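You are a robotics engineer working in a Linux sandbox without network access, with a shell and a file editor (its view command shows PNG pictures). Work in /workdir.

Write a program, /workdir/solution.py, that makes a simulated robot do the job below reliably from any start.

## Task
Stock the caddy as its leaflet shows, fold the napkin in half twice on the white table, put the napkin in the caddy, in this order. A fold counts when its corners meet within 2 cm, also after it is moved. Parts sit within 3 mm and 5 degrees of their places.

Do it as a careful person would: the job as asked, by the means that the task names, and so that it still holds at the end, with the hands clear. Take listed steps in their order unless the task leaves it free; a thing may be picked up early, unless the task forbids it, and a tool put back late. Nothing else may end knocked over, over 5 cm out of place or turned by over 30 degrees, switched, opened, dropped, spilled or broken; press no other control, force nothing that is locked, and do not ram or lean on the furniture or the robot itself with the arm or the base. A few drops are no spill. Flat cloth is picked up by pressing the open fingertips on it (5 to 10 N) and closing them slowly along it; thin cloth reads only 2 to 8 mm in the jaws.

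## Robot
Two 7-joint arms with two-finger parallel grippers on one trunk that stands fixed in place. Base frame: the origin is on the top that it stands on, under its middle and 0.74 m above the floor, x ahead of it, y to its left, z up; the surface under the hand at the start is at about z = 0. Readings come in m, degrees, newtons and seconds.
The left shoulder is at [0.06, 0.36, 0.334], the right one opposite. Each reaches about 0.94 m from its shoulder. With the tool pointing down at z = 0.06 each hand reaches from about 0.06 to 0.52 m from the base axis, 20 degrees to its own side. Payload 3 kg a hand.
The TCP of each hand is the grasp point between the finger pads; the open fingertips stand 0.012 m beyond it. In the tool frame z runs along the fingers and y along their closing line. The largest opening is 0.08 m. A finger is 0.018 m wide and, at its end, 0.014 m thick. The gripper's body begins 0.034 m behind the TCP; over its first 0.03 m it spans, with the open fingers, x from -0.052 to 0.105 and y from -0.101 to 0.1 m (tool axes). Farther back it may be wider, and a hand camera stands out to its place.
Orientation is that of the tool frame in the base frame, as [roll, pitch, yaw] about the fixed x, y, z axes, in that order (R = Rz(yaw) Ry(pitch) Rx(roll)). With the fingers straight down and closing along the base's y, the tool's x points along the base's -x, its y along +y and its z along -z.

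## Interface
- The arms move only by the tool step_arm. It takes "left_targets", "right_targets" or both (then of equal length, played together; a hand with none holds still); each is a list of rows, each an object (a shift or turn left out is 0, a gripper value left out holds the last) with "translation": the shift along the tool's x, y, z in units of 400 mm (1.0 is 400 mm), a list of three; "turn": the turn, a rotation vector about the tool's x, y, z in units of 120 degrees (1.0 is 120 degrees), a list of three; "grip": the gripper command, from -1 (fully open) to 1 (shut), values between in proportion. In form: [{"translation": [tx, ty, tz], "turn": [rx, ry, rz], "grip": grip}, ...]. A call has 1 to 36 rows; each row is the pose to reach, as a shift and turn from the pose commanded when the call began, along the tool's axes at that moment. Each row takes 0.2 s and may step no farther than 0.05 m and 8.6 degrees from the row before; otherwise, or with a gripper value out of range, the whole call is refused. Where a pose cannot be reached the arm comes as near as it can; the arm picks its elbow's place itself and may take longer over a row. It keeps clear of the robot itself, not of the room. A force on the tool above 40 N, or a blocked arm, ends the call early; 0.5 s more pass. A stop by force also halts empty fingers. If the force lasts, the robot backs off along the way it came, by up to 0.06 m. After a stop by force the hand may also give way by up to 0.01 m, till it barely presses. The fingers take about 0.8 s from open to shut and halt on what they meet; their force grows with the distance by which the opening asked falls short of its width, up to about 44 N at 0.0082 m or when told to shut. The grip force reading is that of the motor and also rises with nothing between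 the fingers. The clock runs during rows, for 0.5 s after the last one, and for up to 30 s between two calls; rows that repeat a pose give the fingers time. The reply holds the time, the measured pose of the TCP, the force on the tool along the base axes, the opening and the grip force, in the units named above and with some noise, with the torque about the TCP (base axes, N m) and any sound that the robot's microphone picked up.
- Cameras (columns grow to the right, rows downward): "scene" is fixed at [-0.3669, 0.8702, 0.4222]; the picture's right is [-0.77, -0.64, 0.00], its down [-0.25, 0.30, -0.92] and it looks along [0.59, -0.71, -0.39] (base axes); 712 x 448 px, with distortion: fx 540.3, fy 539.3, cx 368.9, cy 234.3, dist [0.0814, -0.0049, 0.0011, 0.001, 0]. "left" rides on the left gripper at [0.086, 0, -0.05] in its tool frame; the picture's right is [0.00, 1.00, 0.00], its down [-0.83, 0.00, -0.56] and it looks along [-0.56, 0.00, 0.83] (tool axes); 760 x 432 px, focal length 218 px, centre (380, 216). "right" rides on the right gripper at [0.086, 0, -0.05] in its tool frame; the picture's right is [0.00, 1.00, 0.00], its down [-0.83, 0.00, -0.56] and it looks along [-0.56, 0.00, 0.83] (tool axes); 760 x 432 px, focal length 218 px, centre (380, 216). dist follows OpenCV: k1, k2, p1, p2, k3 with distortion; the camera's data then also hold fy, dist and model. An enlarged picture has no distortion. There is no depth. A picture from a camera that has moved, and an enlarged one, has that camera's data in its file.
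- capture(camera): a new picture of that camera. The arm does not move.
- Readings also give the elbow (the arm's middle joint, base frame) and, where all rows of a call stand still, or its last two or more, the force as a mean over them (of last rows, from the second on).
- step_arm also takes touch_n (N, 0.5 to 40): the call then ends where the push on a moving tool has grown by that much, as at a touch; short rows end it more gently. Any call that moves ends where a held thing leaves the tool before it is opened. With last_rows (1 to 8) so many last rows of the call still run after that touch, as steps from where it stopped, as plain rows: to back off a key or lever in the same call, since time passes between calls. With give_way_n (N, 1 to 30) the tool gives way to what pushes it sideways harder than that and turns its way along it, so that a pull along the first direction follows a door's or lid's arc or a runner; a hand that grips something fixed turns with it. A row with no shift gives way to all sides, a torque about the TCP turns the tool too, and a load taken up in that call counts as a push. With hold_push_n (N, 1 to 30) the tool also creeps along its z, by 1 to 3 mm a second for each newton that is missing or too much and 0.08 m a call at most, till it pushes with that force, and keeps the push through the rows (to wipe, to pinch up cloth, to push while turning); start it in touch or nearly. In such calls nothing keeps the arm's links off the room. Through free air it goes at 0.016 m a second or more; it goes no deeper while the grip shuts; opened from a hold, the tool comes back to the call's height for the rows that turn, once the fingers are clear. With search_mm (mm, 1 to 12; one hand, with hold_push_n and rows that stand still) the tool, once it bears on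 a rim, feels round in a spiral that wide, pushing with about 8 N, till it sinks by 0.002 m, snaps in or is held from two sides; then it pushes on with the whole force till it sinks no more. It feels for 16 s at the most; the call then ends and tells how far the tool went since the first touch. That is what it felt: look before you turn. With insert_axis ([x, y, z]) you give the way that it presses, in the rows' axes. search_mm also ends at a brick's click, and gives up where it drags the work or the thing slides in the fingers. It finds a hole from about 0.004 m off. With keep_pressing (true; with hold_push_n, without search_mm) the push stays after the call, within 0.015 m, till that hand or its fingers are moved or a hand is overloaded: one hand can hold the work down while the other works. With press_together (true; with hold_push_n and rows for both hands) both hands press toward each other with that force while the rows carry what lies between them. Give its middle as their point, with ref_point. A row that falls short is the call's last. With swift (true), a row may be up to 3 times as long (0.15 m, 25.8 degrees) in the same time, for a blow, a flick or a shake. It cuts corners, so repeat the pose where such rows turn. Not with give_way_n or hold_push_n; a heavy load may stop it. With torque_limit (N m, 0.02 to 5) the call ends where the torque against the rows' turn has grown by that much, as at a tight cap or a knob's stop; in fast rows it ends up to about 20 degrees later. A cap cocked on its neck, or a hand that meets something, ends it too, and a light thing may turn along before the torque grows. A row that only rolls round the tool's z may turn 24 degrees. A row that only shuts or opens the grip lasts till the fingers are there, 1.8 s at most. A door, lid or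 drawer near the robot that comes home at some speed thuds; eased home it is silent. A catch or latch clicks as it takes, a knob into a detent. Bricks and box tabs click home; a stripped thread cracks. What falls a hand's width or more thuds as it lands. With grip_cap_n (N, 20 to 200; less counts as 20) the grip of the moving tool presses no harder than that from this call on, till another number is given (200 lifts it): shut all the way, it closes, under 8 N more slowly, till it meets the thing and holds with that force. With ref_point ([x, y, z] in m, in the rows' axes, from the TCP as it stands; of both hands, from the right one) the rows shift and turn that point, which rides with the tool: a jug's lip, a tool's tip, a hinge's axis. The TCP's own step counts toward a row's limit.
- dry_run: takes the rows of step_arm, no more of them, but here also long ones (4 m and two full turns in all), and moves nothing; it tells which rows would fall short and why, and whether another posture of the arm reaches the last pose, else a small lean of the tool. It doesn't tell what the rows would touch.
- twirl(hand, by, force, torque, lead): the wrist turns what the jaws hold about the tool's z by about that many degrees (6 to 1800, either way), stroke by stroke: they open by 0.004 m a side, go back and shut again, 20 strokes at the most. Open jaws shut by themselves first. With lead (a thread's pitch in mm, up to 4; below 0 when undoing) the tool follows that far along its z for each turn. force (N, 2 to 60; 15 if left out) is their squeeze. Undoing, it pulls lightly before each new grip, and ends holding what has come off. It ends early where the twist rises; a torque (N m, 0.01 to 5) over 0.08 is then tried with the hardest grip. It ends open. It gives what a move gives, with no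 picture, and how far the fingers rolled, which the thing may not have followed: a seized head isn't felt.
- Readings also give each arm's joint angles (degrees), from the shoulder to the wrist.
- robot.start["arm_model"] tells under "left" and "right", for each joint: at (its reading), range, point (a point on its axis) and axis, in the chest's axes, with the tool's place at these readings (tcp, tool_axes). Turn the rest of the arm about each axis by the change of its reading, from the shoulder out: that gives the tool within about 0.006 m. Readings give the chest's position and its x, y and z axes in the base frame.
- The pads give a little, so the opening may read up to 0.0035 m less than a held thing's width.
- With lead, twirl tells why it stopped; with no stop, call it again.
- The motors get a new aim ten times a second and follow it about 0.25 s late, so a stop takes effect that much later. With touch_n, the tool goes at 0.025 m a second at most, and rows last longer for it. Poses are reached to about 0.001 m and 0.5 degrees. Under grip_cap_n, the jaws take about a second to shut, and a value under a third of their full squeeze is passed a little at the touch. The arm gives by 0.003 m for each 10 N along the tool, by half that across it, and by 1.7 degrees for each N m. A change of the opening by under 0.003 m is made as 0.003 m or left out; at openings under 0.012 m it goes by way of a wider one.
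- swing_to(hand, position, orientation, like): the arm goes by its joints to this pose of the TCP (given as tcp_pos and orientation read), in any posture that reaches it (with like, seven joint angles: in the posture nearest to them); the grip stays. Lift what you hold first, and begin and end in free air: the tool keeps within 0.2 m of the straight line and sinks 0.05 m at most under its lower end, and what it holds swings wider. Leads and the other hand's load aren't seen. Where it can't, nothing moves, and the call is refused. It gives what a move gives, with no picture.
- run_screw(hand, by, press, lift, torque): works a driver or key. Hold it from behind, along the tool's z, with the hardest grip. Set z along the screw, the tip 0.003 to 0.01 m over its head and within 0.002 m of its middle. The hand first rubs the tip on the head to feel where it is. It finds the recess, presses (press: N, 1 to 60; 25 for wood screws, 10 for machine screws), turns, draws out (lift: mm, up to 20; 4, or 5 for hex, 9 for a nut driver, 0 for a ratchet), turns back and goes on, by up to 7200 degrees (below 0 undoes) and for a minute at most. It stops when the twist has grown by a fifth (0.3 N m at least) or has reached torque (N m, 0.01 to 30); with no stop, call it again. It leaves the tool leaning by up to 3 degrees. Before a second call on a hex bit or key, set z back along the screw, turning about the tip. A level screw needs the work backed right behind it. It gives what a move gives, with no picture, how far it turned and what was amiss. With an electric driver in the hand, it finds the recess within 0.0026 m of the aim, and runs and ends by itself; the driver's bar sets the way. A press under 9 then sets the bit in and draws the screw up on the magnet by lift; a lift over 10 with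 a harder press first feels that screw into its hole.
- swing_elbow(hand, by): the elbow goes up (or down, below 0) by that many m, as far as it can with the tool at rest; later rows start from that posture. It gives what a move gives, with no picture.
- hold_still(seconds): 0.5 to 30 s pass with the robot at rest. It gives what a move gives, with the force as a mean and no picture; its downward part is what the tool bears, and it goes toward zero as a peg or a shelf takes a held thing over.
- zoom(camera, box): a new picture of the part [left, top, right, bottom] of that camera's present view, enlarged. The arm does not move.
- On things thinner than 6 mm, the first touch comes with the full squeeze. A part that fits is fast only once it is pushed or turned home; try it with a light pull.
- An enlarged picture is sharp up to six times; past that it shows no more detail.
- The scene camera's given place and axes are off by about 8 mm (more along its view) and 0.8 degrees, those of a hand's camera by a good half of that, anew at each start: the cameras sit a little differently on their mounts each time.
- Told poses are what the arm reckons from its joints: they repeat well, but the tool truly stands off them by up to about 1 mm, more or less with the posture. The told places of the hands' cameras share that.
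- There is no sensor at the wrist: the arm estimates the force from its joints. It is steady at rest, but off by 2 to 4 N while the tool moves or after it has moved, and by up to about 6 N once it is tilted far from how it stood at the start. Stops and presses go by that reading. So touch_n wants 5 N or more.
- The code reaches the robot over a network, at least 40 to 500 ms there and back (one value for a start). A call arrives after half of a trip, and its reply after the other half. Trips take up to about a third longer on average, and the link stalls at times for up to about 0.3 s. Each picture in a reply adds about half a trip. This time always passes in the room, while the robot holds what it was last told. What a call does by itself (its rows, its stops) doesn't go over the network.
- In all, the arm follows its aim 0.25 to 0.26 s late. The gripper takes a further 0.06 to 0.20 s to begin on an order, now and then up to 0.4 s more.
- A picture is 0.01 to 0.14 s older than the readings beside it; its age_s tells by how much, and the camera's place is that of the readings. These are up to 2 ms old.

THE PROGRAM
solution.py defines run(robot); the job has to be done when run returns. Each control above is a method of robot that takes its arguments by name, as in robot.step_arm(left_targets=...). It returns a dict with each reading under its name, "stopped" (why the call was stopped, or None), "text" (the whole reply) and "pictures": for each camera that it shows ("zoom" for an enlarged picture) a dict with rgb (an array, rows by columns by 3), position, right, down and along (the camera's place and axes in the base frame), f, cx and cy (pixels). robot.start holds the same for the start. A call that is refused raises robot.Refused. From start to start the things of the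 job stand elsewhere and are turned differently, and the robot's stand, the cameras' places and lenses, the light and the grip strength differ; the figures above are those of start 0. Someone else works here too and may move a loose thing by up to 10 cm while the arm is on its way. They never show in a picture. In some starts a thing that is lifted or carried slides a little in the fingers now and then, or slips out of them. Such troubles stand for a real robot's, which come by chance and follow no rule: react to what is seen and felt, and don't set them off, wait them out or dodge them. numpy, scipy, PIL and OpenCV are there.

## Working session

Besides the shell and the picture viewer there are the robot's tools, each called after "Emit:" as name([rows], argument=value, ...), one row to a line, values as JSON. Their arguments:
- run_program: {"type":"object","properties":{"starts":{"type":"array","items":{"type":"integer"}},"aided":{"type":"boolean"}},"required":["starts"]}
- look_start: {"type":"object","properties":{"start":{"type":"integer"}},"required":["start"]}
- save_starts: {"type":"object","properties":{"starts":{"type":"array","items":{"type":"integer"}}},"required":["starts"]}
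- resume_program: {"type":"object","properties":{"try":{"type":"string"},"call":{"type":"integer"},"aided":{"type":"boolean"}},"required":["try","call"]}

Start 0 reads:
time_s: 0.0
left_tcp_pos: [0.5487, -0.1106, 0.3148]
left_orientation: [-180.0, 0.0, -180.0]
left_ft_force: [0.0, 0.0, 0.0]
left_torque: [0.0, 0.0, 0.0]
left_finger_gap: 0.0799
left_grasp_force: 0.1
left_joint angles: [40.0, 24.0, 4.7, 88.1, -2.1, 68.0, 45.1]
left_elbow: [0.211, 0.2239, 0.5889]
right_tcp_pos: [0.4034, -0.4381, 0.2848]
right_orientation: [179.9, 0.1, 179.9]
right_ft_force: [0.0, 0.0, 0.0]
right_torque: [0.0, 0.0, 0.0]
right_finger_gap: 0.0799
right_grasp_force: 0.0
right_joint angles: [-16.8, -32.1, 3.9, 157.2, 2.7, 54.8, -14.9]
right_elbow: [-0.0321, -0.326, 0.6451]
chest position: [-0.0001, 0.0001, 0.3341]
chest axes: [[1.0, 0.0004, 0.0], [-0.0004, 1.0, 0.0], [0.0, 0.0, 1.0]]
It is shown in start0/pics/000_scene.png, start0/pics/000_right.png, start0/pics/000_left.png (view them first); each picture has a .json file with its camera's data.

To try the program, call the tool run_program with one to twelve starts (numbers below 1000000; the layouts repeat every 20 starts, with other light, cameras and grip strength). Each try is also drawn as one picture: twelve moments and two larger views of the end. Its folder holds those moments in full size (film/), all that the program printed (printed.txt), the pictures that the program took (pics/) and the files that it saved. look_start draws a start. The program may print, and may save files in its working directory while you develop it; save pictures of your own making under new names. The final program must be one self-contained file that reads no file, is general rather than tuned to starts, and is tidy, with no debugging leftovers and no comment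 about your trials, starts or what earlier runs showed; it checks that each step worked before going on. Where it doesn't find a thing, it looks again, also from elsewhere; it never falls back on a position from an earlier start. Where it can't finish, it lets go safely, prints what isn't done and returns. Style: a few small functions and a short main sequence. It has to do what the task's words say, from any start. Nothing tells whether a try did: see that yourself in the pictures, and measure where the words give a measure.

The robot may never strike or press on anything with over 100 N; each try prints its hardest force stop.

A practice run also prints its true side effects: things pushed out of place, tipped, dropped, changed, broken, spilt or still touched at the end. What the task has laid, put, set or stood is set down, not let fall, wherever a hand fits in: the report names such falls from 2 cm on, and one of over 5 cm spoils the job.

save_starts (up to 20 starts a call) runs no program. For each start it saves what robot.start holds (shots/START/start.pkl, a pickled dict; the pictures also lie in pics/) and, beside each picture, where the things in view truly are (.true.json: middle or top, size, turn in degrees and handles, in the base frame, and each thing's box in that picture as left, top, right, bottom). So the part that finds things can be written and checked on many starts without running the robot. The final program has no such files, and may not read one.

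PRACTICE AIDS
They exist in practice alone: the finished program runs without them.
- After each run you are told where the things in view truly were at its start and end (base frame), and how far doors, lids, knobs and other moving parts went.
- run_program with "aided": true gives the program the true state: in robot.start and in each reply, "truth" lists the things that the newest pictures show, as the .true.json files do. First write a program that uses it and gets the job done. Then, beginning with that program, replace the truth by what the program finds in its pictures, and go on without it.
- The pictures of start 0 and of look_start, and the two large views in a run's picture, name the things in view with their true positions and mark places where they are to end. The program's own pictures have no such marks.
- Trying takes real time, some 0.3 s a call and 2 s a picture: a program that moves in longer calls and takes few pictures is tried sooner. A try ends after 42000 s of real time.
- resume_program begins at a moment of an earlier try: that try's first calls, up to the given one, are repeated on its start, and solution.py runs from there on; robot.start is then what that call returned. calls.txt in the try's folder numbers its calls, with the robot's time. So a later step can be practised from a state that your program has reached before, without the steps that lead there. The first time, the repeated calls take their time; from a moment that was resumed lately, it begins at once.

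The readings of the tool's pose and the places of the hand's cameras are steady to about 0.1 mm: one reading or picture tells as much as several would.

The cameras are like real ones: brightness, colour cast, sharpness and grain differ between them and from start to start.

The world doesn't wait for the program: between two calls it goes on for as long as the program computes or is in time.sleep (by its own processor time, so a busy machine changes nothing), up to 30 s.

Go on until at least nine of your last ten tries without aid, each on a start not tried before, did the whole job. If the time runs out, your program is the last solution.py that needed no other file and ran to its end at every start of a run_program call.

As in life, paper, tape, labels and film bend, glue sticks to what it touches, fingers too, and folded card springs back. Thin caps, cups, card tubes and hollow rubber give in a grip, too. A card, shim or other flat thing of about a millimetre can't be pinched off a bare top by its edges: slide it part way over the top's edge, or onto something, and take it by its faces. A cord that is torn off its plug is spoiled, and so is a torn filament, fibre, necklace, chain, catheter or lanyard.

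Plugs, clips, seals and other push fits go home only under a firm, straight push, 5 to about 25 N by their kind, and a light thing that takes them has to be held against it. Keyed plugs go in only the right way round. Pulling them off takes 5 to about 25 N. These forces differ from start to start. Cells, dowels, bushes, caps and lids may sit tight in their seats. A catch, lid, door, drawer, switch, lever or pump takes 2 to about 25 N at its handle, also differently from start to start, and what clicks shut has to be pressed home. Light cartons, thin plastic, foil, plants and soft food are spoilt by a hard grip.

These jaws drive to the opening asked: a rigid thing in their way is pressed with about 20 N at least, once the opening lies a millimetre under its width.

```bash
cd /workdir && ls -laR . | head -50 && cat start0/pics/*.json && nproc && free -g && python3 -V && pip list 2>/dev/null
```

```text
.:
total 16
drwxr-xr-x  4 agent agent 4096 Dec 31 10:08 .
drwxr-xr-x 22 root  root  4096 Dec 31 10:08 ..
drwxr-xr-x  2 agent agent 4096 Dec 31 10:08 pics
drwxr-xr-x  3 agent agent 4096 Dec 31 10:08 start0

./pics:
total 8
drwxr-xr-x 2 agent agent 4096 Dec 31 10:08 .
drwxr-xr-x 4 agent agent 4096 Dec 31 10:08 ..

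./start0:
total 12
drwxr-xr-x 3 agent agent 4096 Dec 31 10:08 .
drwxr-xr-x 4 agent agent 4096 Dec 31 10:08 ..
drwxr-xr-x 2 agent agent 4096 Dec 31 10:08 pics

./start0/pics:
total 1308
drwxr-xr-x 2 agent agent   4096 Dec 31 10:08 .
drwxr-xr-x 3 agent agent   4096 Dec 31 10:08 ..
-rw-r--r-- 1 agent agent    197 Jan  1  1970 000_left.json
-rw-r--r-- 1 agent agent 398418 Jan  1  1970 000_left.png
-rw-r--r-- 1 agent agent    195 Jan  1  1970 000_right.json
-rw-r--r-- 1 agent agent 405584 Jan  1  1970 000_right.png
-rw-r--r-- 1 agent agent    276 Jan  1  1970 000_scene.json
-rw-r--r-- 1 agent agent 506912 Jan  1  1970 000_scene.png
{"position": [0.4635, -0.111, 0.3657], "right": [-0.0011, 1.0, -0.0009], "down": [0.8282, 0.0014, 0.5605], "along": [0.5605, -0.0001, -0.8282], "f": 218.0, "cx": 380.0, "cy": 216.0, "age_s": 0.038}{"position": [0.3169, -0.4373, 0.3351], "right": [0.001, 1.0, 0.0015], "down": [0.8272, -0.0017, 0.5618], "along": [0.5618, 0.0007, -0.8273], "f": 218.0, "cx": 380.0, "cy": 216.0, "age_s": 0.037}{"position": [-0.3669, 0.8702, 0.4222], "right": [-0.7717, -0.6359, 0.0], "down": [-0.2469, 0.2997, -0.9215], "along": [0.586, -0.7112, -0.3883], "f": 540.3, "cx": 368.9, "cy": 234.3, "fy": 539.3, "dist": [0.0814, -0.0049, 0.0011, 0.001, 0], "model": "radial", "age_s": 0.043}2
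               total        used        free      shared  buff/cache   available
Mem:               3           0           3           0           0           3
Swap:              0           0           0
Python 3.13.15
```

View /workdir/start0/pics/000_scene.png

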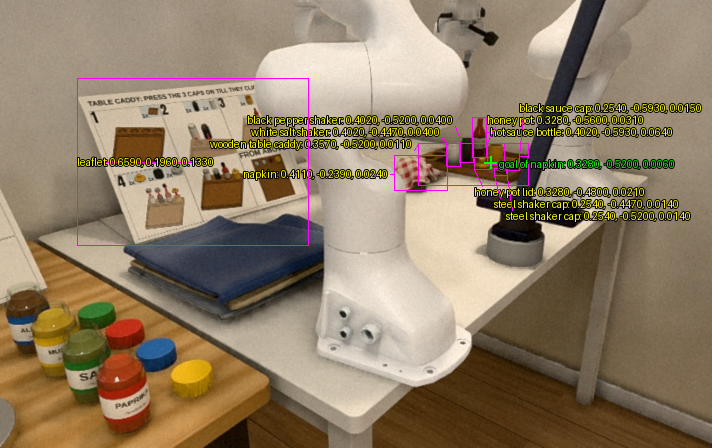

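View /workdir/start0/pics/000_right.png

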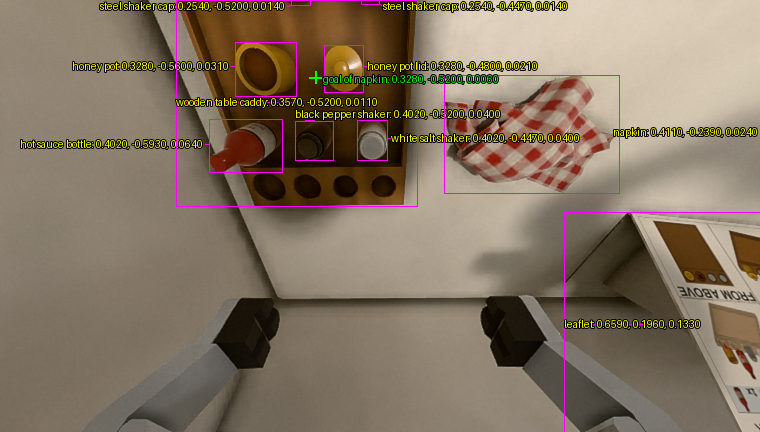

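View /workdir/start0/pics/000_left.png

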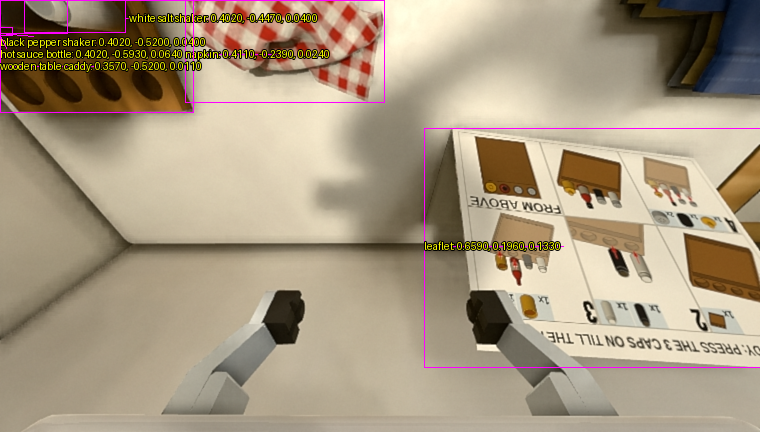

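Emit:
save_starts(starts=[0,1,2,3,4,5,6,7,8,9,10,11,12,13,14,15,16,17,18,19])

```text
shots/0: start.pkl, pics/000_scene.true.json, pics/000_right.true.json, pics/000_left.true.json
shots/1: start.pkl, pics/000_scene.true.json, pics/000_right.true.json, pics/000_left.true.json
shots/2: start.pkl, pics/000_scene.true.json, pics/000_right.true.json, pics/000_left.true.json
shots/3: start.pkl, pics/000_scene.true.json, pics/000_right.true.json, pics/000_left.true.json
shots/4: start.pkl, pics/000_scene.true.json, pics/000_right.true.json, pics/000_left.true.json
shots/5: start.pkl, pics/000_scene.true.json, pics/000_right.true.json, pics/000_left.true.json
shots/6: start.pkl, pics/000_scene.true.json, pics/000_right.true.json, pics/000_left.true.json
shots/7: start.pkl, pics/000_scene.true.json, pics/000_right.true.json, pics/000_left.true.json
shots/8: start.pkl, pics/000_scene.true.json, pics/000_right.true.json, pics/000_left.true.json
shots/9: start.pkl, pics/000_scene.true.json, pics/000_right.true.json, pics/000_left.true.json
shots/10: start.pkl, pics/000_scene.true.json, pics/000_right.true.json, pics/000_left.true.json
shots/11: start.pkl, pics/000_scene.true.json, pics/000_right.true.json, pics/000_left.true.json
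shots/12: start.pkl, pics/000_scene.true.json, pics/000_right.true.json, pics/000_left.true.json
shots/13: start.pkl, pics/000_scene.true.json, pics/000_right.true.json, pics/000_left.true.json
shots/14: start.pkl, pics/000_scene.true.json, pics/000_right.true.json, pics/000_left.true.json
shots/15: start.pkl, pics/000_scene.true.json, pics/000_right.true.json, pics/000_left.true.json
shots/16: start.pkl, pics/000_scene.true.json, pics/000_right.true.json, pics/000_left.true.json
shots/17: start.pkl, pics/000_scene.true.json, pics/000_right.true.json, pics/000_left.true.json
shots/18: start.pkl, pics/000_scene.true.json, pics/000_right.true.json, pics/000_left.true.json
shots/19: start.pkl, pics/000_scene.true.json, pics/000_right.true.json, pics/000_left.true.json
```

```bash
cd /workdir && ls -la shots/0 shots/0/pics && cat shots/0/pics/000_scene.true.json && python3 -c "
import pickle
d=pickle.load(open('shots/0/start.pkl','rb'))
for k,v in d.items():
    if k=='pictures':
        for c,p in v.items(): print(c,{a:(b if a!='rgb' else b.shape) for a,b in p.items()})
    else: print(k,v)
"; python3 -c "
import numpy, scipy, cv2, PIL; print(numpy.__version__, scipy.__version__, cv2.__version__, PIL.__version__)
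import pkgutil; print([m.name for m in pkgutil.iter_modules() if 'site-packages' in str(m.module_finder)])"; which gcc g++ cc clang
```

```text
shots/0:
total 2876
drwxr-xr-x  3 agent agent    4096 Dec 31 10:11 .
drwxr-xr-x 22 agent agent    4096 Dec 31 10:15 ..
drwxr-xr-x  2 agent agent    4096 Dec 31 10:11 pics
-rw-r--r--  1 agent agent 2931604 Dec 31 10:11 start.pkl

shots/0/pics:
total 1332
drwxr-xr-x 2 agent agent   4096 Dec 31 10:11 .
drwxr-xr-x 3 agent agent   4096 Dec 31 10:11 ..
-rw-r--r-- 1 agent agent    197 Jan  1  1970 000_left.json
-rw-r--r-- 1 agent agent 409547 Jan  1  1970 000_left.png
-rw-r--r-- 1 agent agent   2132 Jan  1  1970 000_left.true.json
-rw-r--r-- 1 agent agent    195 Jan  1  1970 000_right.json
-rw-r--r-- 1 agent agent 404757 Jan  1  1970 000_right.png
-rw-r--r-- 1 agent agent   2254 Jan  1  1970 000_right.true.json
-rw-r--r-- 1 agent agent    276 Jan  1  1970 000_scene.json
-rw-r--r-- 1 agent agent 515124 Jan  1  1970 000_scene.png
-rw-r--r-- 1 agent agent   2296 Jan  1  1970 000_scene.true.json
{"time_s": 0.0, "things": [{"name": "white salt shaker", "centre": [0.402, -0.447, 0.04], "size": [0.035, 0.035, 0.068], "yaw": 90.0, "tilt": 0, "foot_top_z": [0.006, 0.074], "box": [446, 141, 460, 166]}, {"name": "black pepper shaker", "centre": [0.402, -0.52, 0.04], "size": [0.035, 0.035, 0.068], "yaw": 90.0, "tilt": 0, "foot_top_z": [0.006, 0.074], "box": [459, 137, 473, 162]}, {"name": "hot sauce bottle", "centre": [0.402, -0.593, 0.064], "size": [0.039, 0.039, 0.115], "yaw": -90.0, "tilt": 0, "foot_top_z": [0.006, 0.121], "box": [472, 117, 486, 157]}, {"name": "honey pot", "centre": [0.328, -0.56, 0.031], "size": [0.045, 0.045, 0.05], "yaw": 90.0, "tilt": 0, "foot_top_z": [0.006, 0.056], "box": [487, 143, 504, 164]}, {"name": "honey pot lid",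 "centre": [0.328, -0.48, 0.021], "size": [0.045, 0.045, 0.029], "yaw": 90.0, "tilt": 0, "foot_top_z": [0.006, 0.035], "box": [474, 157, 490, 169]}, {"name": "steel shaker cap", "centre": [0.254, -0.447, 0.014], "size": [0.034, 0.034, 0.015], "yaw": 90.0, "tilt": 0, "foot_top_z": [0.006, 0.021], "box": [494, 168, 507, 175]}, {"name": "steel shaker cap", "centre": [0.254, -0.52, 0.014], "size": [0.034, 0.034, 0.015], "yaw": 90.0, "tilt": 0, "foot_top_z": [0.006, 0.021], "box": [506, 162, 519, 170]}, {"name": "black sauce cap", "centre": [0.254, -0.593, 0.015], "size": [0.024, 0.024, 0.018], "yaw": 90.0, "tilt": 0, "foot_top_z": [0.006, 0.024], "box": [519, 156, 527, 164]}, {"name": "napkin", "centre": [0.411, -0.239, 0.024], "corners": [[0.364, -0.354, 0.004], [0.427, -0.335, 0.037], [0.502, -0.132, 0.001], [0.403, -0.113, 0.015]], "top_z": 0.069, "own_corners": [[0.364, -0.354, 0.004], [0.411, -0.261, 0.001], [0.502, -0.132, 0.001], [0.342, -0.228, 0.006]], "lies_open": 0.22, "box": [394, 155, 447, 190]}, {"name": "white table", "top": [0.365, -0.085, 0.0], "size": [1.19, 0.83], "yaw": -90.0}, {"name": "caddy", "top": [0.328, -0.52, 0.006], "size": [0.228, 0.234], "yaw": -90.0}, {"name": "wooden table caddy", "centre": [0.357, -0.52, 0.011], "size": [0.24, 0.304, 0.022], "yaw": -90.0, "tilt": 0, "foot_top_z": [0.0, 0.022], "box": [418, 143, 528, 185]}, {"name": "leaflet", "centre": [0.659, 0.196, 0.133], "size": [0.42, 0.193, 0.265], "yaw": -97.0, "tilt": 0, "foot_top_z": [0.0, 0.265], "box": [77, 78, 308, 245]}]}stopped None
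text time_s: 0.0
left_tcp_pos: [0.5487, -0.1106, 0.3148]
left_orientation: [-180.0, 0.0, -180.0]
left_ft_force: [0.0, 0.0, 0.0]
left_torque: [0.0, 0.0, 0.0]
left_finger_gap: 0.0799
left_grasp_force: 0.1
left_joint angles: [40.0, 24.0, 4.7, 88.1, -2.1, 68.0, 45.1]
left_elbow: [0.211, 0.2239, 0.5889]
right_tcp_pos: [0.4034, -0.4381, 0.2848]
right_orientation: [179.9, 0.1, 179.9]
right_ft_force: [0.0, 0.0, 0.0]
right_torque: [0.0, 0.0, 0.0]
right_finger_gap: 0.0799
right_grasp_force: 0.0
right_joint angles: [-16.8, -32.1, 3.9, 157.2, 2.7, 54.8, -14.9]
right_elbow: [-0.0321, -0.326, 0.6451]
chest position: [-0.0001, 0.0001, 0.3341]
chest axes: [[1.0, 0.0004, 0.0], [-0.0004, 1.0, 0.0], [0.0, 0.0, 1.0]]
time_s 0.0
left_tcp_pos [0.5487, -0.1106, 0.3148]
left_orientation [-180.0, 0.0, -180.0]
left_ft_force [0.0, 0.0, 0.0]
left_torque [0.0, 0.0, 0.0]
left_finger_gap 0.0799
left_grasp_force 0.1
left_joint angles [40.0, 24.0, 4.7, 88.1, -2.1, 68.0, 45.1]
left_elbow [0.211, 0.2239, 0.5889]
right_tcp_pos [0.4034, -0.4381, 0.2848]
right_orientation [179.9, 0.1, 179.9]
right_ft_force [0.0, 0.0, 0.0]
right_torque [0.0, 0.0, 0.0]
right_finger_gap 0.0799
right_grasp_force 0.0
right_joint angles [-16.8, -32.1, 3.9, 157.2, 2.7, 54.8, -14.9]
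right_elbow [-0.0321, -0.326, 0.6451]
chest position [-0.0001, 0.0001, 0.3341]
chest axes [[1.0, 0.0004, 0.0], [-0.0004, 1.0, 0.0], [0.0, 0.0, 1.0]]
scene {'position': array([-0.3669,  0.8702,  0.4222]), 'right': array([-0.7717, -0.6359,  0.    ]), 'down': array([-0.2469,  0.2997, -0.9215]), 'along': array([ 0.586 , -0.7112, -0.3883]), 'f': 540.3, 'cx': 368.9, 'cy': 234.3, 'fy': 539.3, 'dist': array([ 0.0814, -0.0049,  0.0011,  0.001 ,  0.    ]), 'model': 'radial', 'age_s': 0.043, 'rgb': (448, 712, 3)}
right {'position': array([ 0.3169, -0.4373,  0.3351]), 'right': array([0.001 , 1.    , 0.0015]), 'down': array([ 0.8272, -0.0017,  0.5618]), 'along': array([ 5.618e-01,  7.000e-04, -8.273e-01]), 'f': 218.0, 'cx': 380.0, 'cy': 216.0, 'age_s': 0.037, 'rgb': (432, 760, 3)}
left {'position': array([ 0.4635, -0.111 ,  0.3657]), 'right': array([-1.1e-03,  1.0e+00, -9.0e-04]), 'down': array([0.8282, 0.0014, 0.5605]), 'along': array([ 5.605e-01, -1.000e-04, -8.282e-01]), 'f': 218.0, 'cx': 380.0, 'cy': 216.0, 'age_s': 0.038, 'rgb': (432, 760, 3)}
arm_model {'left': {'at': [40.04, 24.0, 4.73, 88.09, -2.07, 68.0, 45.15], 'range': [[-164.0, 164.0], [-99.0, 99.0], [-164.0, 164.0], [6.0, 174.0], [-164.0, 164.0], [-33.0, 179.0], [-209.0, 119.0]], 'point': [[0.06, 0.36, 0.0], [0.06, 0.36, 0.0], [0.1584, 0.2773, 0.2887], [0.2115, 0.2238, 0.2553], [0.4866, -0.0484, 0.1878], [0.4866, -0.0484, 0.1878], [0.5486, -0.1108, 0.0808]], 'axis': [[0.0, 0.0, -1.0], [0.6433, 0.7656, 0.0], [-0.3114, 0.2617, -0.9135], [0.6988, 0.7145, -0.0336], [-0.654, 0.6572, 0.3747], [0.7088, 0.7054, -0.0001], [0.0001, 0.0001, 1.0]], 'slides': [False, False, False, False, False, False, False], 'tcp': [0.5486, -0.1108, -0.0192], 'tool_axes': [[-1.0, -0.0001, 0.0001], [-0.0001, 1.0, -0.0001], [-0.0001, -0.0001, -1.0]]},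 'right': {'at': [-16.75, -32.09, 3.88, 157.2, 2.72, 54.81, -14.92], 'range': [[-164.0, 164.0], [-99.0, 99.0], [-164.0, 164.0], [6.0, 174.0], [-164.0, 164.0], [-33.0, 179.0], [-209.0, 119.0]], 'point': [[0.06, -0.36, 0.0], [0.06, -0.36, 0.0], [-0.1008, -0.3116, 0.2677], [-0.0324, -0.3264, 0.3115], [0.3178, -0.4159, 0.1578], [0.3178, -0.4159, 0.1578], [0.403, -0.4384, 0.0509]], 'axis': [[0.0, 0.0, 1.0], [0.2883, 0.9576, 0.0], [-0.5088, 0.1532, 0.8472], [0.2326, 0.9719, -0.036], [0.7902, -0.2105, -0.5756], [0.2593, 0.9658, 0.0028], [0.0016, 0.0025, -1.0]], 'slides': [False, False, False, False, False, False, False], 'tcp': [0.4031, -0.4382, -0.0491], 'tool_axes': [[-1.0, 0.0019, -0.0015], [0.0019, 1.0, 0.0025], [0.0016, 0.0025, -1.0]]}}
2.3.5 1.16.1 4.12.0 12.3.0
['OpenGL', 'PIL', 'absl', 'etils', 'fsspec', 'glfw', 'importlib_resources', 'mujoco', 'numpy', 'scipy', 'typing_extensions', 'zipp']which: no gcc in (/usr/local/sbin:/usr/local/bin:/usr/sbin:/usr/bin:/sbin:/bin)
which: no g++ in (/usr/local/sbin:/usr/local/bin:/usr/sbin:/usr/bin:/sbin:/bin)
which: no cc in (/usr/local/sbin:/usr/local/bin:/usr/sbin:/usr/bin:/sbin:/bin)
which: no clang in (/usr/local/sbin:/usr/local/bin:/usr/sbin:/usr/bin:/sbin:/bin)
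```

```bash
cd /workdir && cat > tools_truth.py <<'E'
import json,pickle,sys
for s in range(20):
    d=pickle.load(open(f'shots/{s}/start.pkl','rb'))
    print('== start',s,'L',d['left_tcp_pos'],d['left_orientation'],'R',d['right_tcp_pos'],d['right_orientation'],'chest',d['chest position'],d['chest axes'][0], 'scene',d['pictures']['scene']['position'])
    seen=set()
    for c in ['scene','left','right']:
        for t in json.load(open(f'shots/{s}/pics/000_{c}.true.json'))['things']:
            t.pop('box',None)
            k=json.dumps(t)
            if k in seen: continue
            seen.add(k)
            print('  ',' '.join(f'{v}' if a=='name' else f'{a}={v}' for a,v in t.items() if a not in('tilt','foot_top_z','corners')))
E
python3 tools_truth.py | head -130
```

```text
== start 0 L [0.5487, -0.1106, 0.3148] [-180.0, 0.0, -180.0] R [0.4034, -0.4381, 0.2848] [179.9, 0.1, 179.9] chest [-0.0001, 0.0001, 0.3341] [1.0, 0.0004, 0.0] scene [-0.3669  0.8702  0.4222]
   white salt shaker centre=[0.402, -0.447, 0.04] size=[0.035, 0.035, 0.068] yaw=90.0
   black pepper shaker centre=[0.402, -0.52, 0.04] size=[0.035, 0.035, 0.068] yaw=90.0
   hot sauce bottle centre=[0.402, -0.593, 0.064] size=[0.039, 0.039, 0.115] yaw=-90.0
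   honey pot centre=[0.328, -0.56, 0.031] size=[0.045, 0.045, 0.05] yaw=90.0
   honey pot lid centre=[0.328, -0.48, 0.021] size=[0.045, 0.045, 0.029] yaw=90.0
   steel shaker cap centre=[0.254, -0.447, 0.014] size=[0.034, 0.034, 0.015] yaw=90.0
   steel shaker cap centre=[0.254, -0.52, 0.014] size=[0.034, 0.034, 0.015] yaw=90.0
   black sauce cap centre=[0.254, -0.593, 0.015] size=[0.024, 0.024, 0.018] yaw=90.0
   napkin centre=[0.411, -0.239, 0.024] top_z=0.069 own_corners=[[0.364, -0.354, 0.004], [0.411, -0.261, 0.001], [0.502, -0.132, 0.001], [0.342, -0.228, 0.006]] lies_open=0.22
   white table top=[0.365, -0.085, 0.0] size=[1.19, 0.83] yaw=-90.0
   caddy top=[0.328, -0.52, 0.006] size=[0.228, 0.234] yaw=-90.0
   wooden table caddy centre=[0.357, -0.52, 0.011] size=[0.24, 0.304, 0.022] yaw=-90.0
   leaflet centre=[0.659, 0.196, 0.133] size=[0.42, 0.193, 0.265] yaw=-97.0
== start 1 L [0.5551, -0.0698, 0.2702] [-180.0, 0.0, -180.0] R [0.4261, -0.5195, 0.3374] [-180.0, 0.0, 180.0] chest [0.0, -0.0001, 0.3339] [1.0, 0.0004, 0.0] scene [-0.1264  0.7314  0.9306]
   white salt shaker centre=[0.402, -0.447, 0.04] size=[0.035, 0.035, 0.068] yaw=90.0
   black pepper shaker centre=[0.402, -0.52, 0.04] size=[0.035, 0.035, 0.068] yaw=90.0
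   hot sauce bottle centre=[0.402, -0.593, 0.064] size=[0.039, 0.039, 0.115] yaw=-90.0
   honey pot centre=[0.328, -0.56, 0.031] size=[0.045, 0.045, 0.05] yaw=90.0
   honey pot lid centre=[0.328, -0.48, 0.021] size=[0.045, 0.045, 0.029] yaw=90.0
   steel shaker cap centre=[0.254, -0.447, 0.014] size=[0.034, 0.034, 0.015] yaw=90.0
   steel shaker cap centre=[0.254, -0.52, 0.014] size=[0.034, 0.034, 0.015] yaw=90.0
   black sauce cap centre=[0.254, -0.593, 0.015] size=[0.024, 0.024, 0.018] yaw=90.0
   napkin centre=[0.411, -0.239, 0.024] top_z=0.069 own_corners=[[0.364, -0.354, 0.004], [0.411, -0.261, 0.001], [0.502, -0.132, 0.001], [0.342, -0.228, 0.006]] lies_open=0.22
   white table top=[0.365, -0.085, 0.0] size=[1.19, 0.83] yaw=-90.0
   caddy top=[0.328, -0.52, 0.006] size=[0.228, 0.234] yaw=-90.0
   wooden table caddy centre=[0.357, -0.52, 0.011] size=[0.24, 0.304, 0.022] yaw=-90.0
   leaflet centre=[0.632, 0.268, 0.133] size=[0.42, 0.193, 0.265] yaw=-95.0
== start 2 L [0.5526, -0.0891, 0.3403] [180.0, 0.0, -179.9] R [0.3549, -0.502, 0.2692] [180.0, 0.0, -180.0] chest [0.0, 0.0002, 0.3341] [1.0, 0.0004, 0.0] scene [-0.5474  1.8208  1.4302]
   white salt shaker centre=[0.402, -0.447, 0.04] size=[0.035, 0.035, 0.068] yaw=90.0
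   black pepper shaker centre=[0.402, -0.52, 0.04] size=[0.035, 0.035, 0.068] yaw=90.0
   hot sauce bottle centre=[0.402, -0.593, 0.064] size=[0.039, 0.039, 0.115] yaw=-90.0
   honey pot centre=[0.328, -0.56, 0.031] size=[0.045, 0.045, 0.05] yaw=90.0
   honey pot lid centre=[0.328, -0.48, 0.021] size=[0.045, 0.045, 0.029] yaw=90.0
   steel shaker cap centre=[0.254, -0.447, 0.014] size=[0.034, 0.034, 0.015] yaw=90.0
   steel shaker cap centre=[0.254, -0.52, 0.014] size=[0.034, 0.034, 0.015] yaw=90.0
   black sauce cap centre=[0.254, -0.593, 0.015] size=[0.024, 0.024, 0.018] yaw=90.0
   napkin centre=[0.411, -0.239, 0.024] top_z=0.069 own_corners=[[0.364, -0.354, 0.004], [0.411, -0.261, 0.001], [0.502, -0.132, 0.001], [0.342, -0.228, 0.006]] lies_open=0.22
   white table top=[0.365, -0.085, 0.0] size=[1.19, 0.83] yaw=-90.0
   caddy top=[0.328, -0.52, 0.006] size=[0.228, 0.234] yaw=-90.0
   wooden table caddy centre=[0.357, -0.52, 0.011] size=[0.24, 0.304, 0.022] yaw=-90.0
   leaflet centre=[0.632, 0.228, 0.133] size=[0.42, 0.193, 0.265] yaw=-94.0
== start 3 L [0.5119, -0.0772, 0.2455] [-180.0, 0.0, -179.9] R [0.3451, -0.4858, 0.2728] [180.0, 0.0, 180.0] chest [-0.0001, 0.0, 0.3341] [1.0, 0.0, 0.0] scene [-0.3193  0.8557  0.4347]
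   white salt shaker centre=[0.402, -0.447, 0.04] size=[0.035, 0.035, 0.068] yaw=90.0
   black pepper shaker centre=[0.402, -0.52, 0.04] size=[0.035, 0.035, 0.068] yaw=90.0
   hot sauce bottle centre=[0.402, -0.593, 0.064] size=[0.039, 0.039, 0.115] yaw=-90.0
   honey pot centre=[0.328, -0.56, 0.031] size=[0.045, 0.045, 0.05] yaw=90.0
   honey pot lid centre=[0.328, -0.48, 0.021] size=[0.045, 0.045, 0.029] yaw=90.0
   steel shaker cap centre=[0.254, -0.447, 0.014] size=[0.034, 0.034, 0.015] yaw=90.0
   steel shaker cap centre=[0.254, -0.52, 0.014] size=[0.034, 0.034, 0.015] yaw=90.0
   black sauce cap centre=[0.254, -0.593, 0.015] size=[0.024, 0.024, 0.018] yaw=90.0
   napkin centre=[0.411, -0.239, 0.024] top_z=0.069 own_corners=[[0.363, -0.354, 0.004], [0.411, -0.261, 0.001], [0.502, -0.132, 0.001], [0.342, -0.228, 0.006]] lies_open=0.22
   white table top=[0.365, -0.085, 0.0] size=[1.19, 0.83] yaw=-90.0
   caddy top=[0.328, -0.52, 0.006] size=[0.228, 0.234] yaw=-90.0
   wooden table caddy centre=[0.357, -0.52, 0.011] size=[0.24, 0.304, 0.022] yaw=-90.0
   leaflet centre=[0.643, 0.222, 0.133] size=[0.42, 0.193, 0.265] yaw=-90.0
== start 4 L [0.6273, -0.0347, 0.3399] [180.0, -0.1, 180.0] R [0.3441, -0.4439, 0.3216] [-179.9, 0.0, -179.9] chest [0.0002, 0.0001, 0.3339] [1.0, 0.0004, 0.0] scene [-0.1694 -0.5479  1.1477]
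   white salt shaker centre=[0.402, -0.447, 0.04] size=[0.035, 0.035, 0.068] yaw=90.0
   black pepper shaker centre=[0.402, -0.52, 0.04] size=[0.035, 0.035, 0.068] yaw=90.0
   hot sauce bottle centre=[0.402, -0.593, 0.064] size=[0.039, 0.039, 0.115] yaw=-90.0
   honey pot centre=[0.328, -0.56, 0.031] size=[0.045, 0.045, 0.05] yaw=90.0
   honey pot lid centre=[0.328, -0.48, 0.021] size=[0.045, 0.045, 0.029] yaw=90.0
   steel shaker cap centre=[0.254, -0.447, 0.014] size=[0.034, 0.034, 0.015] yaw=90.0
   steel shaker cap centre=[0.254, -0.52, 0.014] size=[0.034, 0.034, 0.015] yaw=90.0
   black sauce cap centre=[0.254, -0.593, 0.015] size=[0.024, 0.024, 0.018] yaw=90.0
   napkin centre=[0.411, -0.239, 0.024] top_z=0.069 own_corners=[[0.364, -0.354, 0.004], [0.411, -0.261, 0.001], [0.502, -0.132, 0.001], [0.342, -0.228, 0.006]] lies_open=0.22
   white table top=[0.365, -0.085, 0.0] size=[1.19, 0.83] yaw=-90.0
   caddy top=[0.328, -0.52, 0.006] size=[0.228, 0.234] yaw=-90.0
   wooden table caddy centre=[0.357, -0.52, 0.011] size=[0.24, 0.304, 0.022] yaw=-90.0
   leaflet centre=[0.649, 0.197, 0.133] size=[0.42, 0.193, 0.265] yaw=-92.0
== start 5 L [0.5533, -0.0859, 0.2898] [180.0, 0.0, -180.0] R [0.4554, -0.4938, 0.3068] [-180.0, 0.0, -179.9] chest [0.0002, 0.0001, 0.3339] [1.0, 0.0004, 0.0] scene [-0.0961  0.8148  1.3459]
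   white salt shaker centre=[0.402, -0.447, 0.04] size=[0.035, 0.035, 0.068] yaw=90.0
   black pepper shaker centre=[0.402, -0.52, 0.04] size=[0.035, 0.035, 0.068] yaw=90.0
   hot sauce bottle centre=[0.402, -0.593, 0.064] size=[0.039, 0.039, 0.115] yaw=-90.0
   honey pot centre=[0.328, -0.56, 0.031] size=[0.045, 0.045, 0.05] yaw=90.0
   honey pot lid centre=[0.328, -0.48, 0.021] size=[0.045, 0.045, 0.029] yaw=90.0
   steel shaker cap centre=[0.254, -0.447, 0.014] size=[0.034, 0.034, 0.015] yaw=90.0
   steel shaker cap centre=[0.254, -0.52, 0.014] size=[0.034, 0.034, 0.015] yaw=90.0
   black sauce cap centre=[0.254, -0.593, 0.015] size=[0.024, 0.024, 0.018] yaw=90.0
   napkin centre=[0.411, -0.239, 0.024] top_z=0.069 own_corners=[[0.364, -0.354, 0.004], [0.411, -0.261, 0.001], [0.502, -0.132, 0.001], [0.342, -0.228, 0.006]] lies_open=0.22
   white table top=[0.365, -0.085, 0.0] size=[1.19, 0.83] yaw=-90.0
   caddy top=[0.328, -0.52, 0.006] size=[0.228, 0.234] yaw=-90.0
   wooden table caddy centre=[0.357, -0.52, 0.011] size=[0.24, 0.304, 0.022] yaw=-90.0
   leaflet centre=[0.651, 0.173, 0.133] size=[0.42, 0.193, 0.265] yaw=-89.0
== start 6 L [0.4854, -0.0008, 0.3099] [180.0, 0.0, 180.0] R [0.4485, -0.5185, 0.3227] [180.0, 0.0, -179.9] chest [-0.0001, 0.0002, 0.334] [1.0, 0.0004, 0.0] scene [-0.016   0.242   1.2717]
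   white salt shaker centre=[0.402, -0.447, 0.04] size=[0.035, 0.035, 0.068] yaw=90.0
   black pepper shaker centre=[0.402, -0.52, 0.04] size=[0.035, 0.035, 0.068] yaw=90.0
   hot sauce bottle centre=[0.402, -0.593, 0.064] size=[0.039, 0.039, 0.115] yaw=-90.0
   honey pot centre=[0.328, -0.56, 0.031] size=[0.045, 0.045, 0.05] yaw=90.0
   honey pot lid centre=[0.328, -0.48, 0.021] size=[0.045, 0.045, 0.029] yaw=90.0
   steel shaker cap centre=[0.254, -0.447, 0.014] size=[0.034, 0.034, 0.015] yaw=90.0
   steel shaker cap centre=[0.254, -0.52, 0.014] size=[0.034, 0.034, 0.015] yaw=90.0
   black sauce cap centre=[0.254, -0.593, 0.015] size=[0.024, 0.024, 0.018] yaw=90.0
   napkin centre=[0.411, -0.239, 0.024] top_z=0.069 own_corners=[[0.364, -0.354, 0.004], [0.411, -0.261, 0.001], [0.502, -0.132, 0.001], [0.342, -0.228, 0.006]] lies_open=0.22
   white table top=[0.365, -0.085, 0.0] size=[1.19, 0.83] yaw=-90.0
   caddy top=[0.328, -0.52, 0.006] size=[0.228, 0.234] yaw=-90.0
   wooden table caddy centre=[0.357, -0.52, 0.011] size=[0.24, 0.304, 0.022] yaw=-90.0
   leaflet centre=[0.67, 0.295, 0.133] size=[0.42, 0.193, 0.265] yaw=-87.0
== start 7 L [0.5508, -0.1007, 0.2924] [-180.0, 0.0, -179.9] R [0.4256, -0.4789, 0.3466] [-180.0, -0.1, -180.0] chest [-0.0002, -0.0001, 0.3342] [1.0, 0.0004, 0.0] scene [-0.191   0.6234  0.9717]
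   white salt shaker centre=[0.402, -0.447, 0.04] size=[0.035, 0.035, 0.068] yaw=90.0
   black pepper shaker centre=[0.402, -0.52, 0.04] size=[0.035, 0.035, 0.068] yaw=90.0
   hot sauce bottle centre=[0.402, -0.593, 0.064] size=[0.039, 0.039, 0.115] yaw=-90.0
   honey pot centre=[0.328, -0.56, 0.031] size=[0.045, 0.045, 0.05] yaw=90.0
   honey pot lid centre=[0.328, -0.48, 0.021] size=[0.045, 0.045, 0.029] yaw=90.0
   steel shaker cap centre=[0.254, -0.447, 0.014] size=[0.034, 0.034, 0.015] yaw=90.0
   steel shaker cap centre=[0.254, -0.52, 0.014] size=[0.034, 0.034, 0.015] yaw=90.0
   black sauce cap centre=[0.254, -0.593, 0.015] size=[0.024, 0.024, 0.018] yaw=90.0
   napkin centre=[0.411, -0.239, 0.024] top_z=0.069 own_corners=[[0.364, -0.354, 0.004], [0.411, -0.261, 0.001], [0.502, -0.132, 0.001], [0.342, -0.228, 0.006]] lies_open=0.22
   white table top=[0.365, -0.085, 0.0] size=[1.19, 0.83] yaw=-90.0
   caddy top=[0.328, -0.52, 0.006] size=[0.228, 0.234] yaw=-90.0
   wooden table caddy centre=[0.357, -0.52, 0.011] size=[0.24, 0.304, 0.022] yaw=-90.0
   leaflet centre=[0.639, 0.263, 0.133] size=[0.42, 0.193, 0.265] yaw=-93.0
== start 8 L [0.5492, -0.1087, 0.2578] [-180.0, 0.0, 180.0] R [0.4505, -0.5217, 0.3266] [180.0, 0.0, -180.0] chest [-0.0001, -0.0001, 0.3341] [1.0, 0.0004, 0.0] scene [-0.6088  1.015   0.6737]
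   white salt shaker centre=[0.402, -0.447, 0.04] size=[0.035, 0.035, 0.068] yaw=90.0
   black pepper shaker centre=[0.402, -0.52, 0.04] size=[0.035, 0.035, 0.068] yaw=90.0
   hot sauce bottle centre=[0.402, -0.593, 0.064] size=[0.039, 0.039, 0.115] yaw=-90.0
   honey pot centre=[0.328, -0.56, 0.031] size=[0.045, 0.045, 0.05] yaw=90.0
   honey pot lid centre=[0.328, -0.48, 0.021] size=[0.045, 0.045, 0.029] yaw=90.0
   steel shaker cap centre=[0.254, -0.447, 0.014] size=[0.034, 0.034, 0.015] yaw=90.0
   black sauce cap centre=[0.254, -0.593, 0.015] size=[0.024, 0.024, 0.018] yaw=90.0
   napkin centre=[0.411, -0.239, 0.024] top_z=0.069 own_corners=[[0.364, -0.354, 0.004], [0.411, -0.261, 0.001], [0.502, -0.132, 0.001], [0.342, -0.228, 0.006]] lies_open=0.22
   white table top=[0.365, -0.085, 0.0] size=[1.19, 0.83] yaw=-90.0
   caddy top=[0.328, -0.52, 0.006] size=[0.228, 0.234] yaw=-90.0
   wooden table caddy centre=[0.357, -0.52, 0.011] size=[0.24, 0.304, 0.022] yaw=-90.0
   leaflet centre=[0.66, 0.186, 0.133] size=[0.42, 0.193, 0.265] yaw=-88.0
== start 9 L [0.5919, -0.1164, 0.2392] [-179.9, -0.3, -179.9] R [0.4667, -0.4832, 0.3069] [-180.0, 0.0, -179.9] chest [-0.0, -0.0, 0.334] [1.0, 0.0004, 0.0] scene [-0.3396  0.6455  1.3419]
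   white salt shaker centre=[0.402, -0.447, 0.04] size=[0.035, 0.035, 0.068] yaw=90.0
   black pepper shaker centre=[0.402, -0.52, 0.04] size=[0.035, 0.035, 0.068] yaw=90.0
   hot sauce bottle centre=[0.402, -0.593, 0.064] size=[0.039, 0.039, 0.115] yaw=-90.0
   honey pot centre=[0.328, -0.56, 0.031] size=[0.045, 0.045, 0.05] yaw=90.0Traceback (most recent call last):
  File "/workdir/tools_truth.py", line 12, in <module>
    print('  ',' '.join(f'{v}' if a=='name' else f'{a}={v}' for a,v in t.items() if a not in('tilt','foot_top_z','corners')))
    ~~~~~^^^^^^^^^^^^^^^^^^^^^^^^^^^^^^^^^^^^^^^^^^^^^^^^^^^^^^^^^^^^^^^^^^^^^^^^^^^^^^^^^^^^^^^^^^^^^^^^^^^^^^^^^^^^^^^^^^^^
BrokenPipeError: [Errno 32] Broken pipe
```

```bash
cd /workdir && mkdir -p view && python3 -c "
from PIL import Image
for c in ['scene','right','left']:
  for k in range(2):
    W,H=570,330
    im=Image.new('RGB',(W*3,H*4))
    for i in range(10):
        im.paste(Image.open(f'shots/{k*10+i}/pics/000_{c}.png').resize((W,H)),((i%3)*W,(i//3)*H))
    im.save(f'view/all_{c}_{k}.jpg',quality=88)
"
```

```text
(no output)
```

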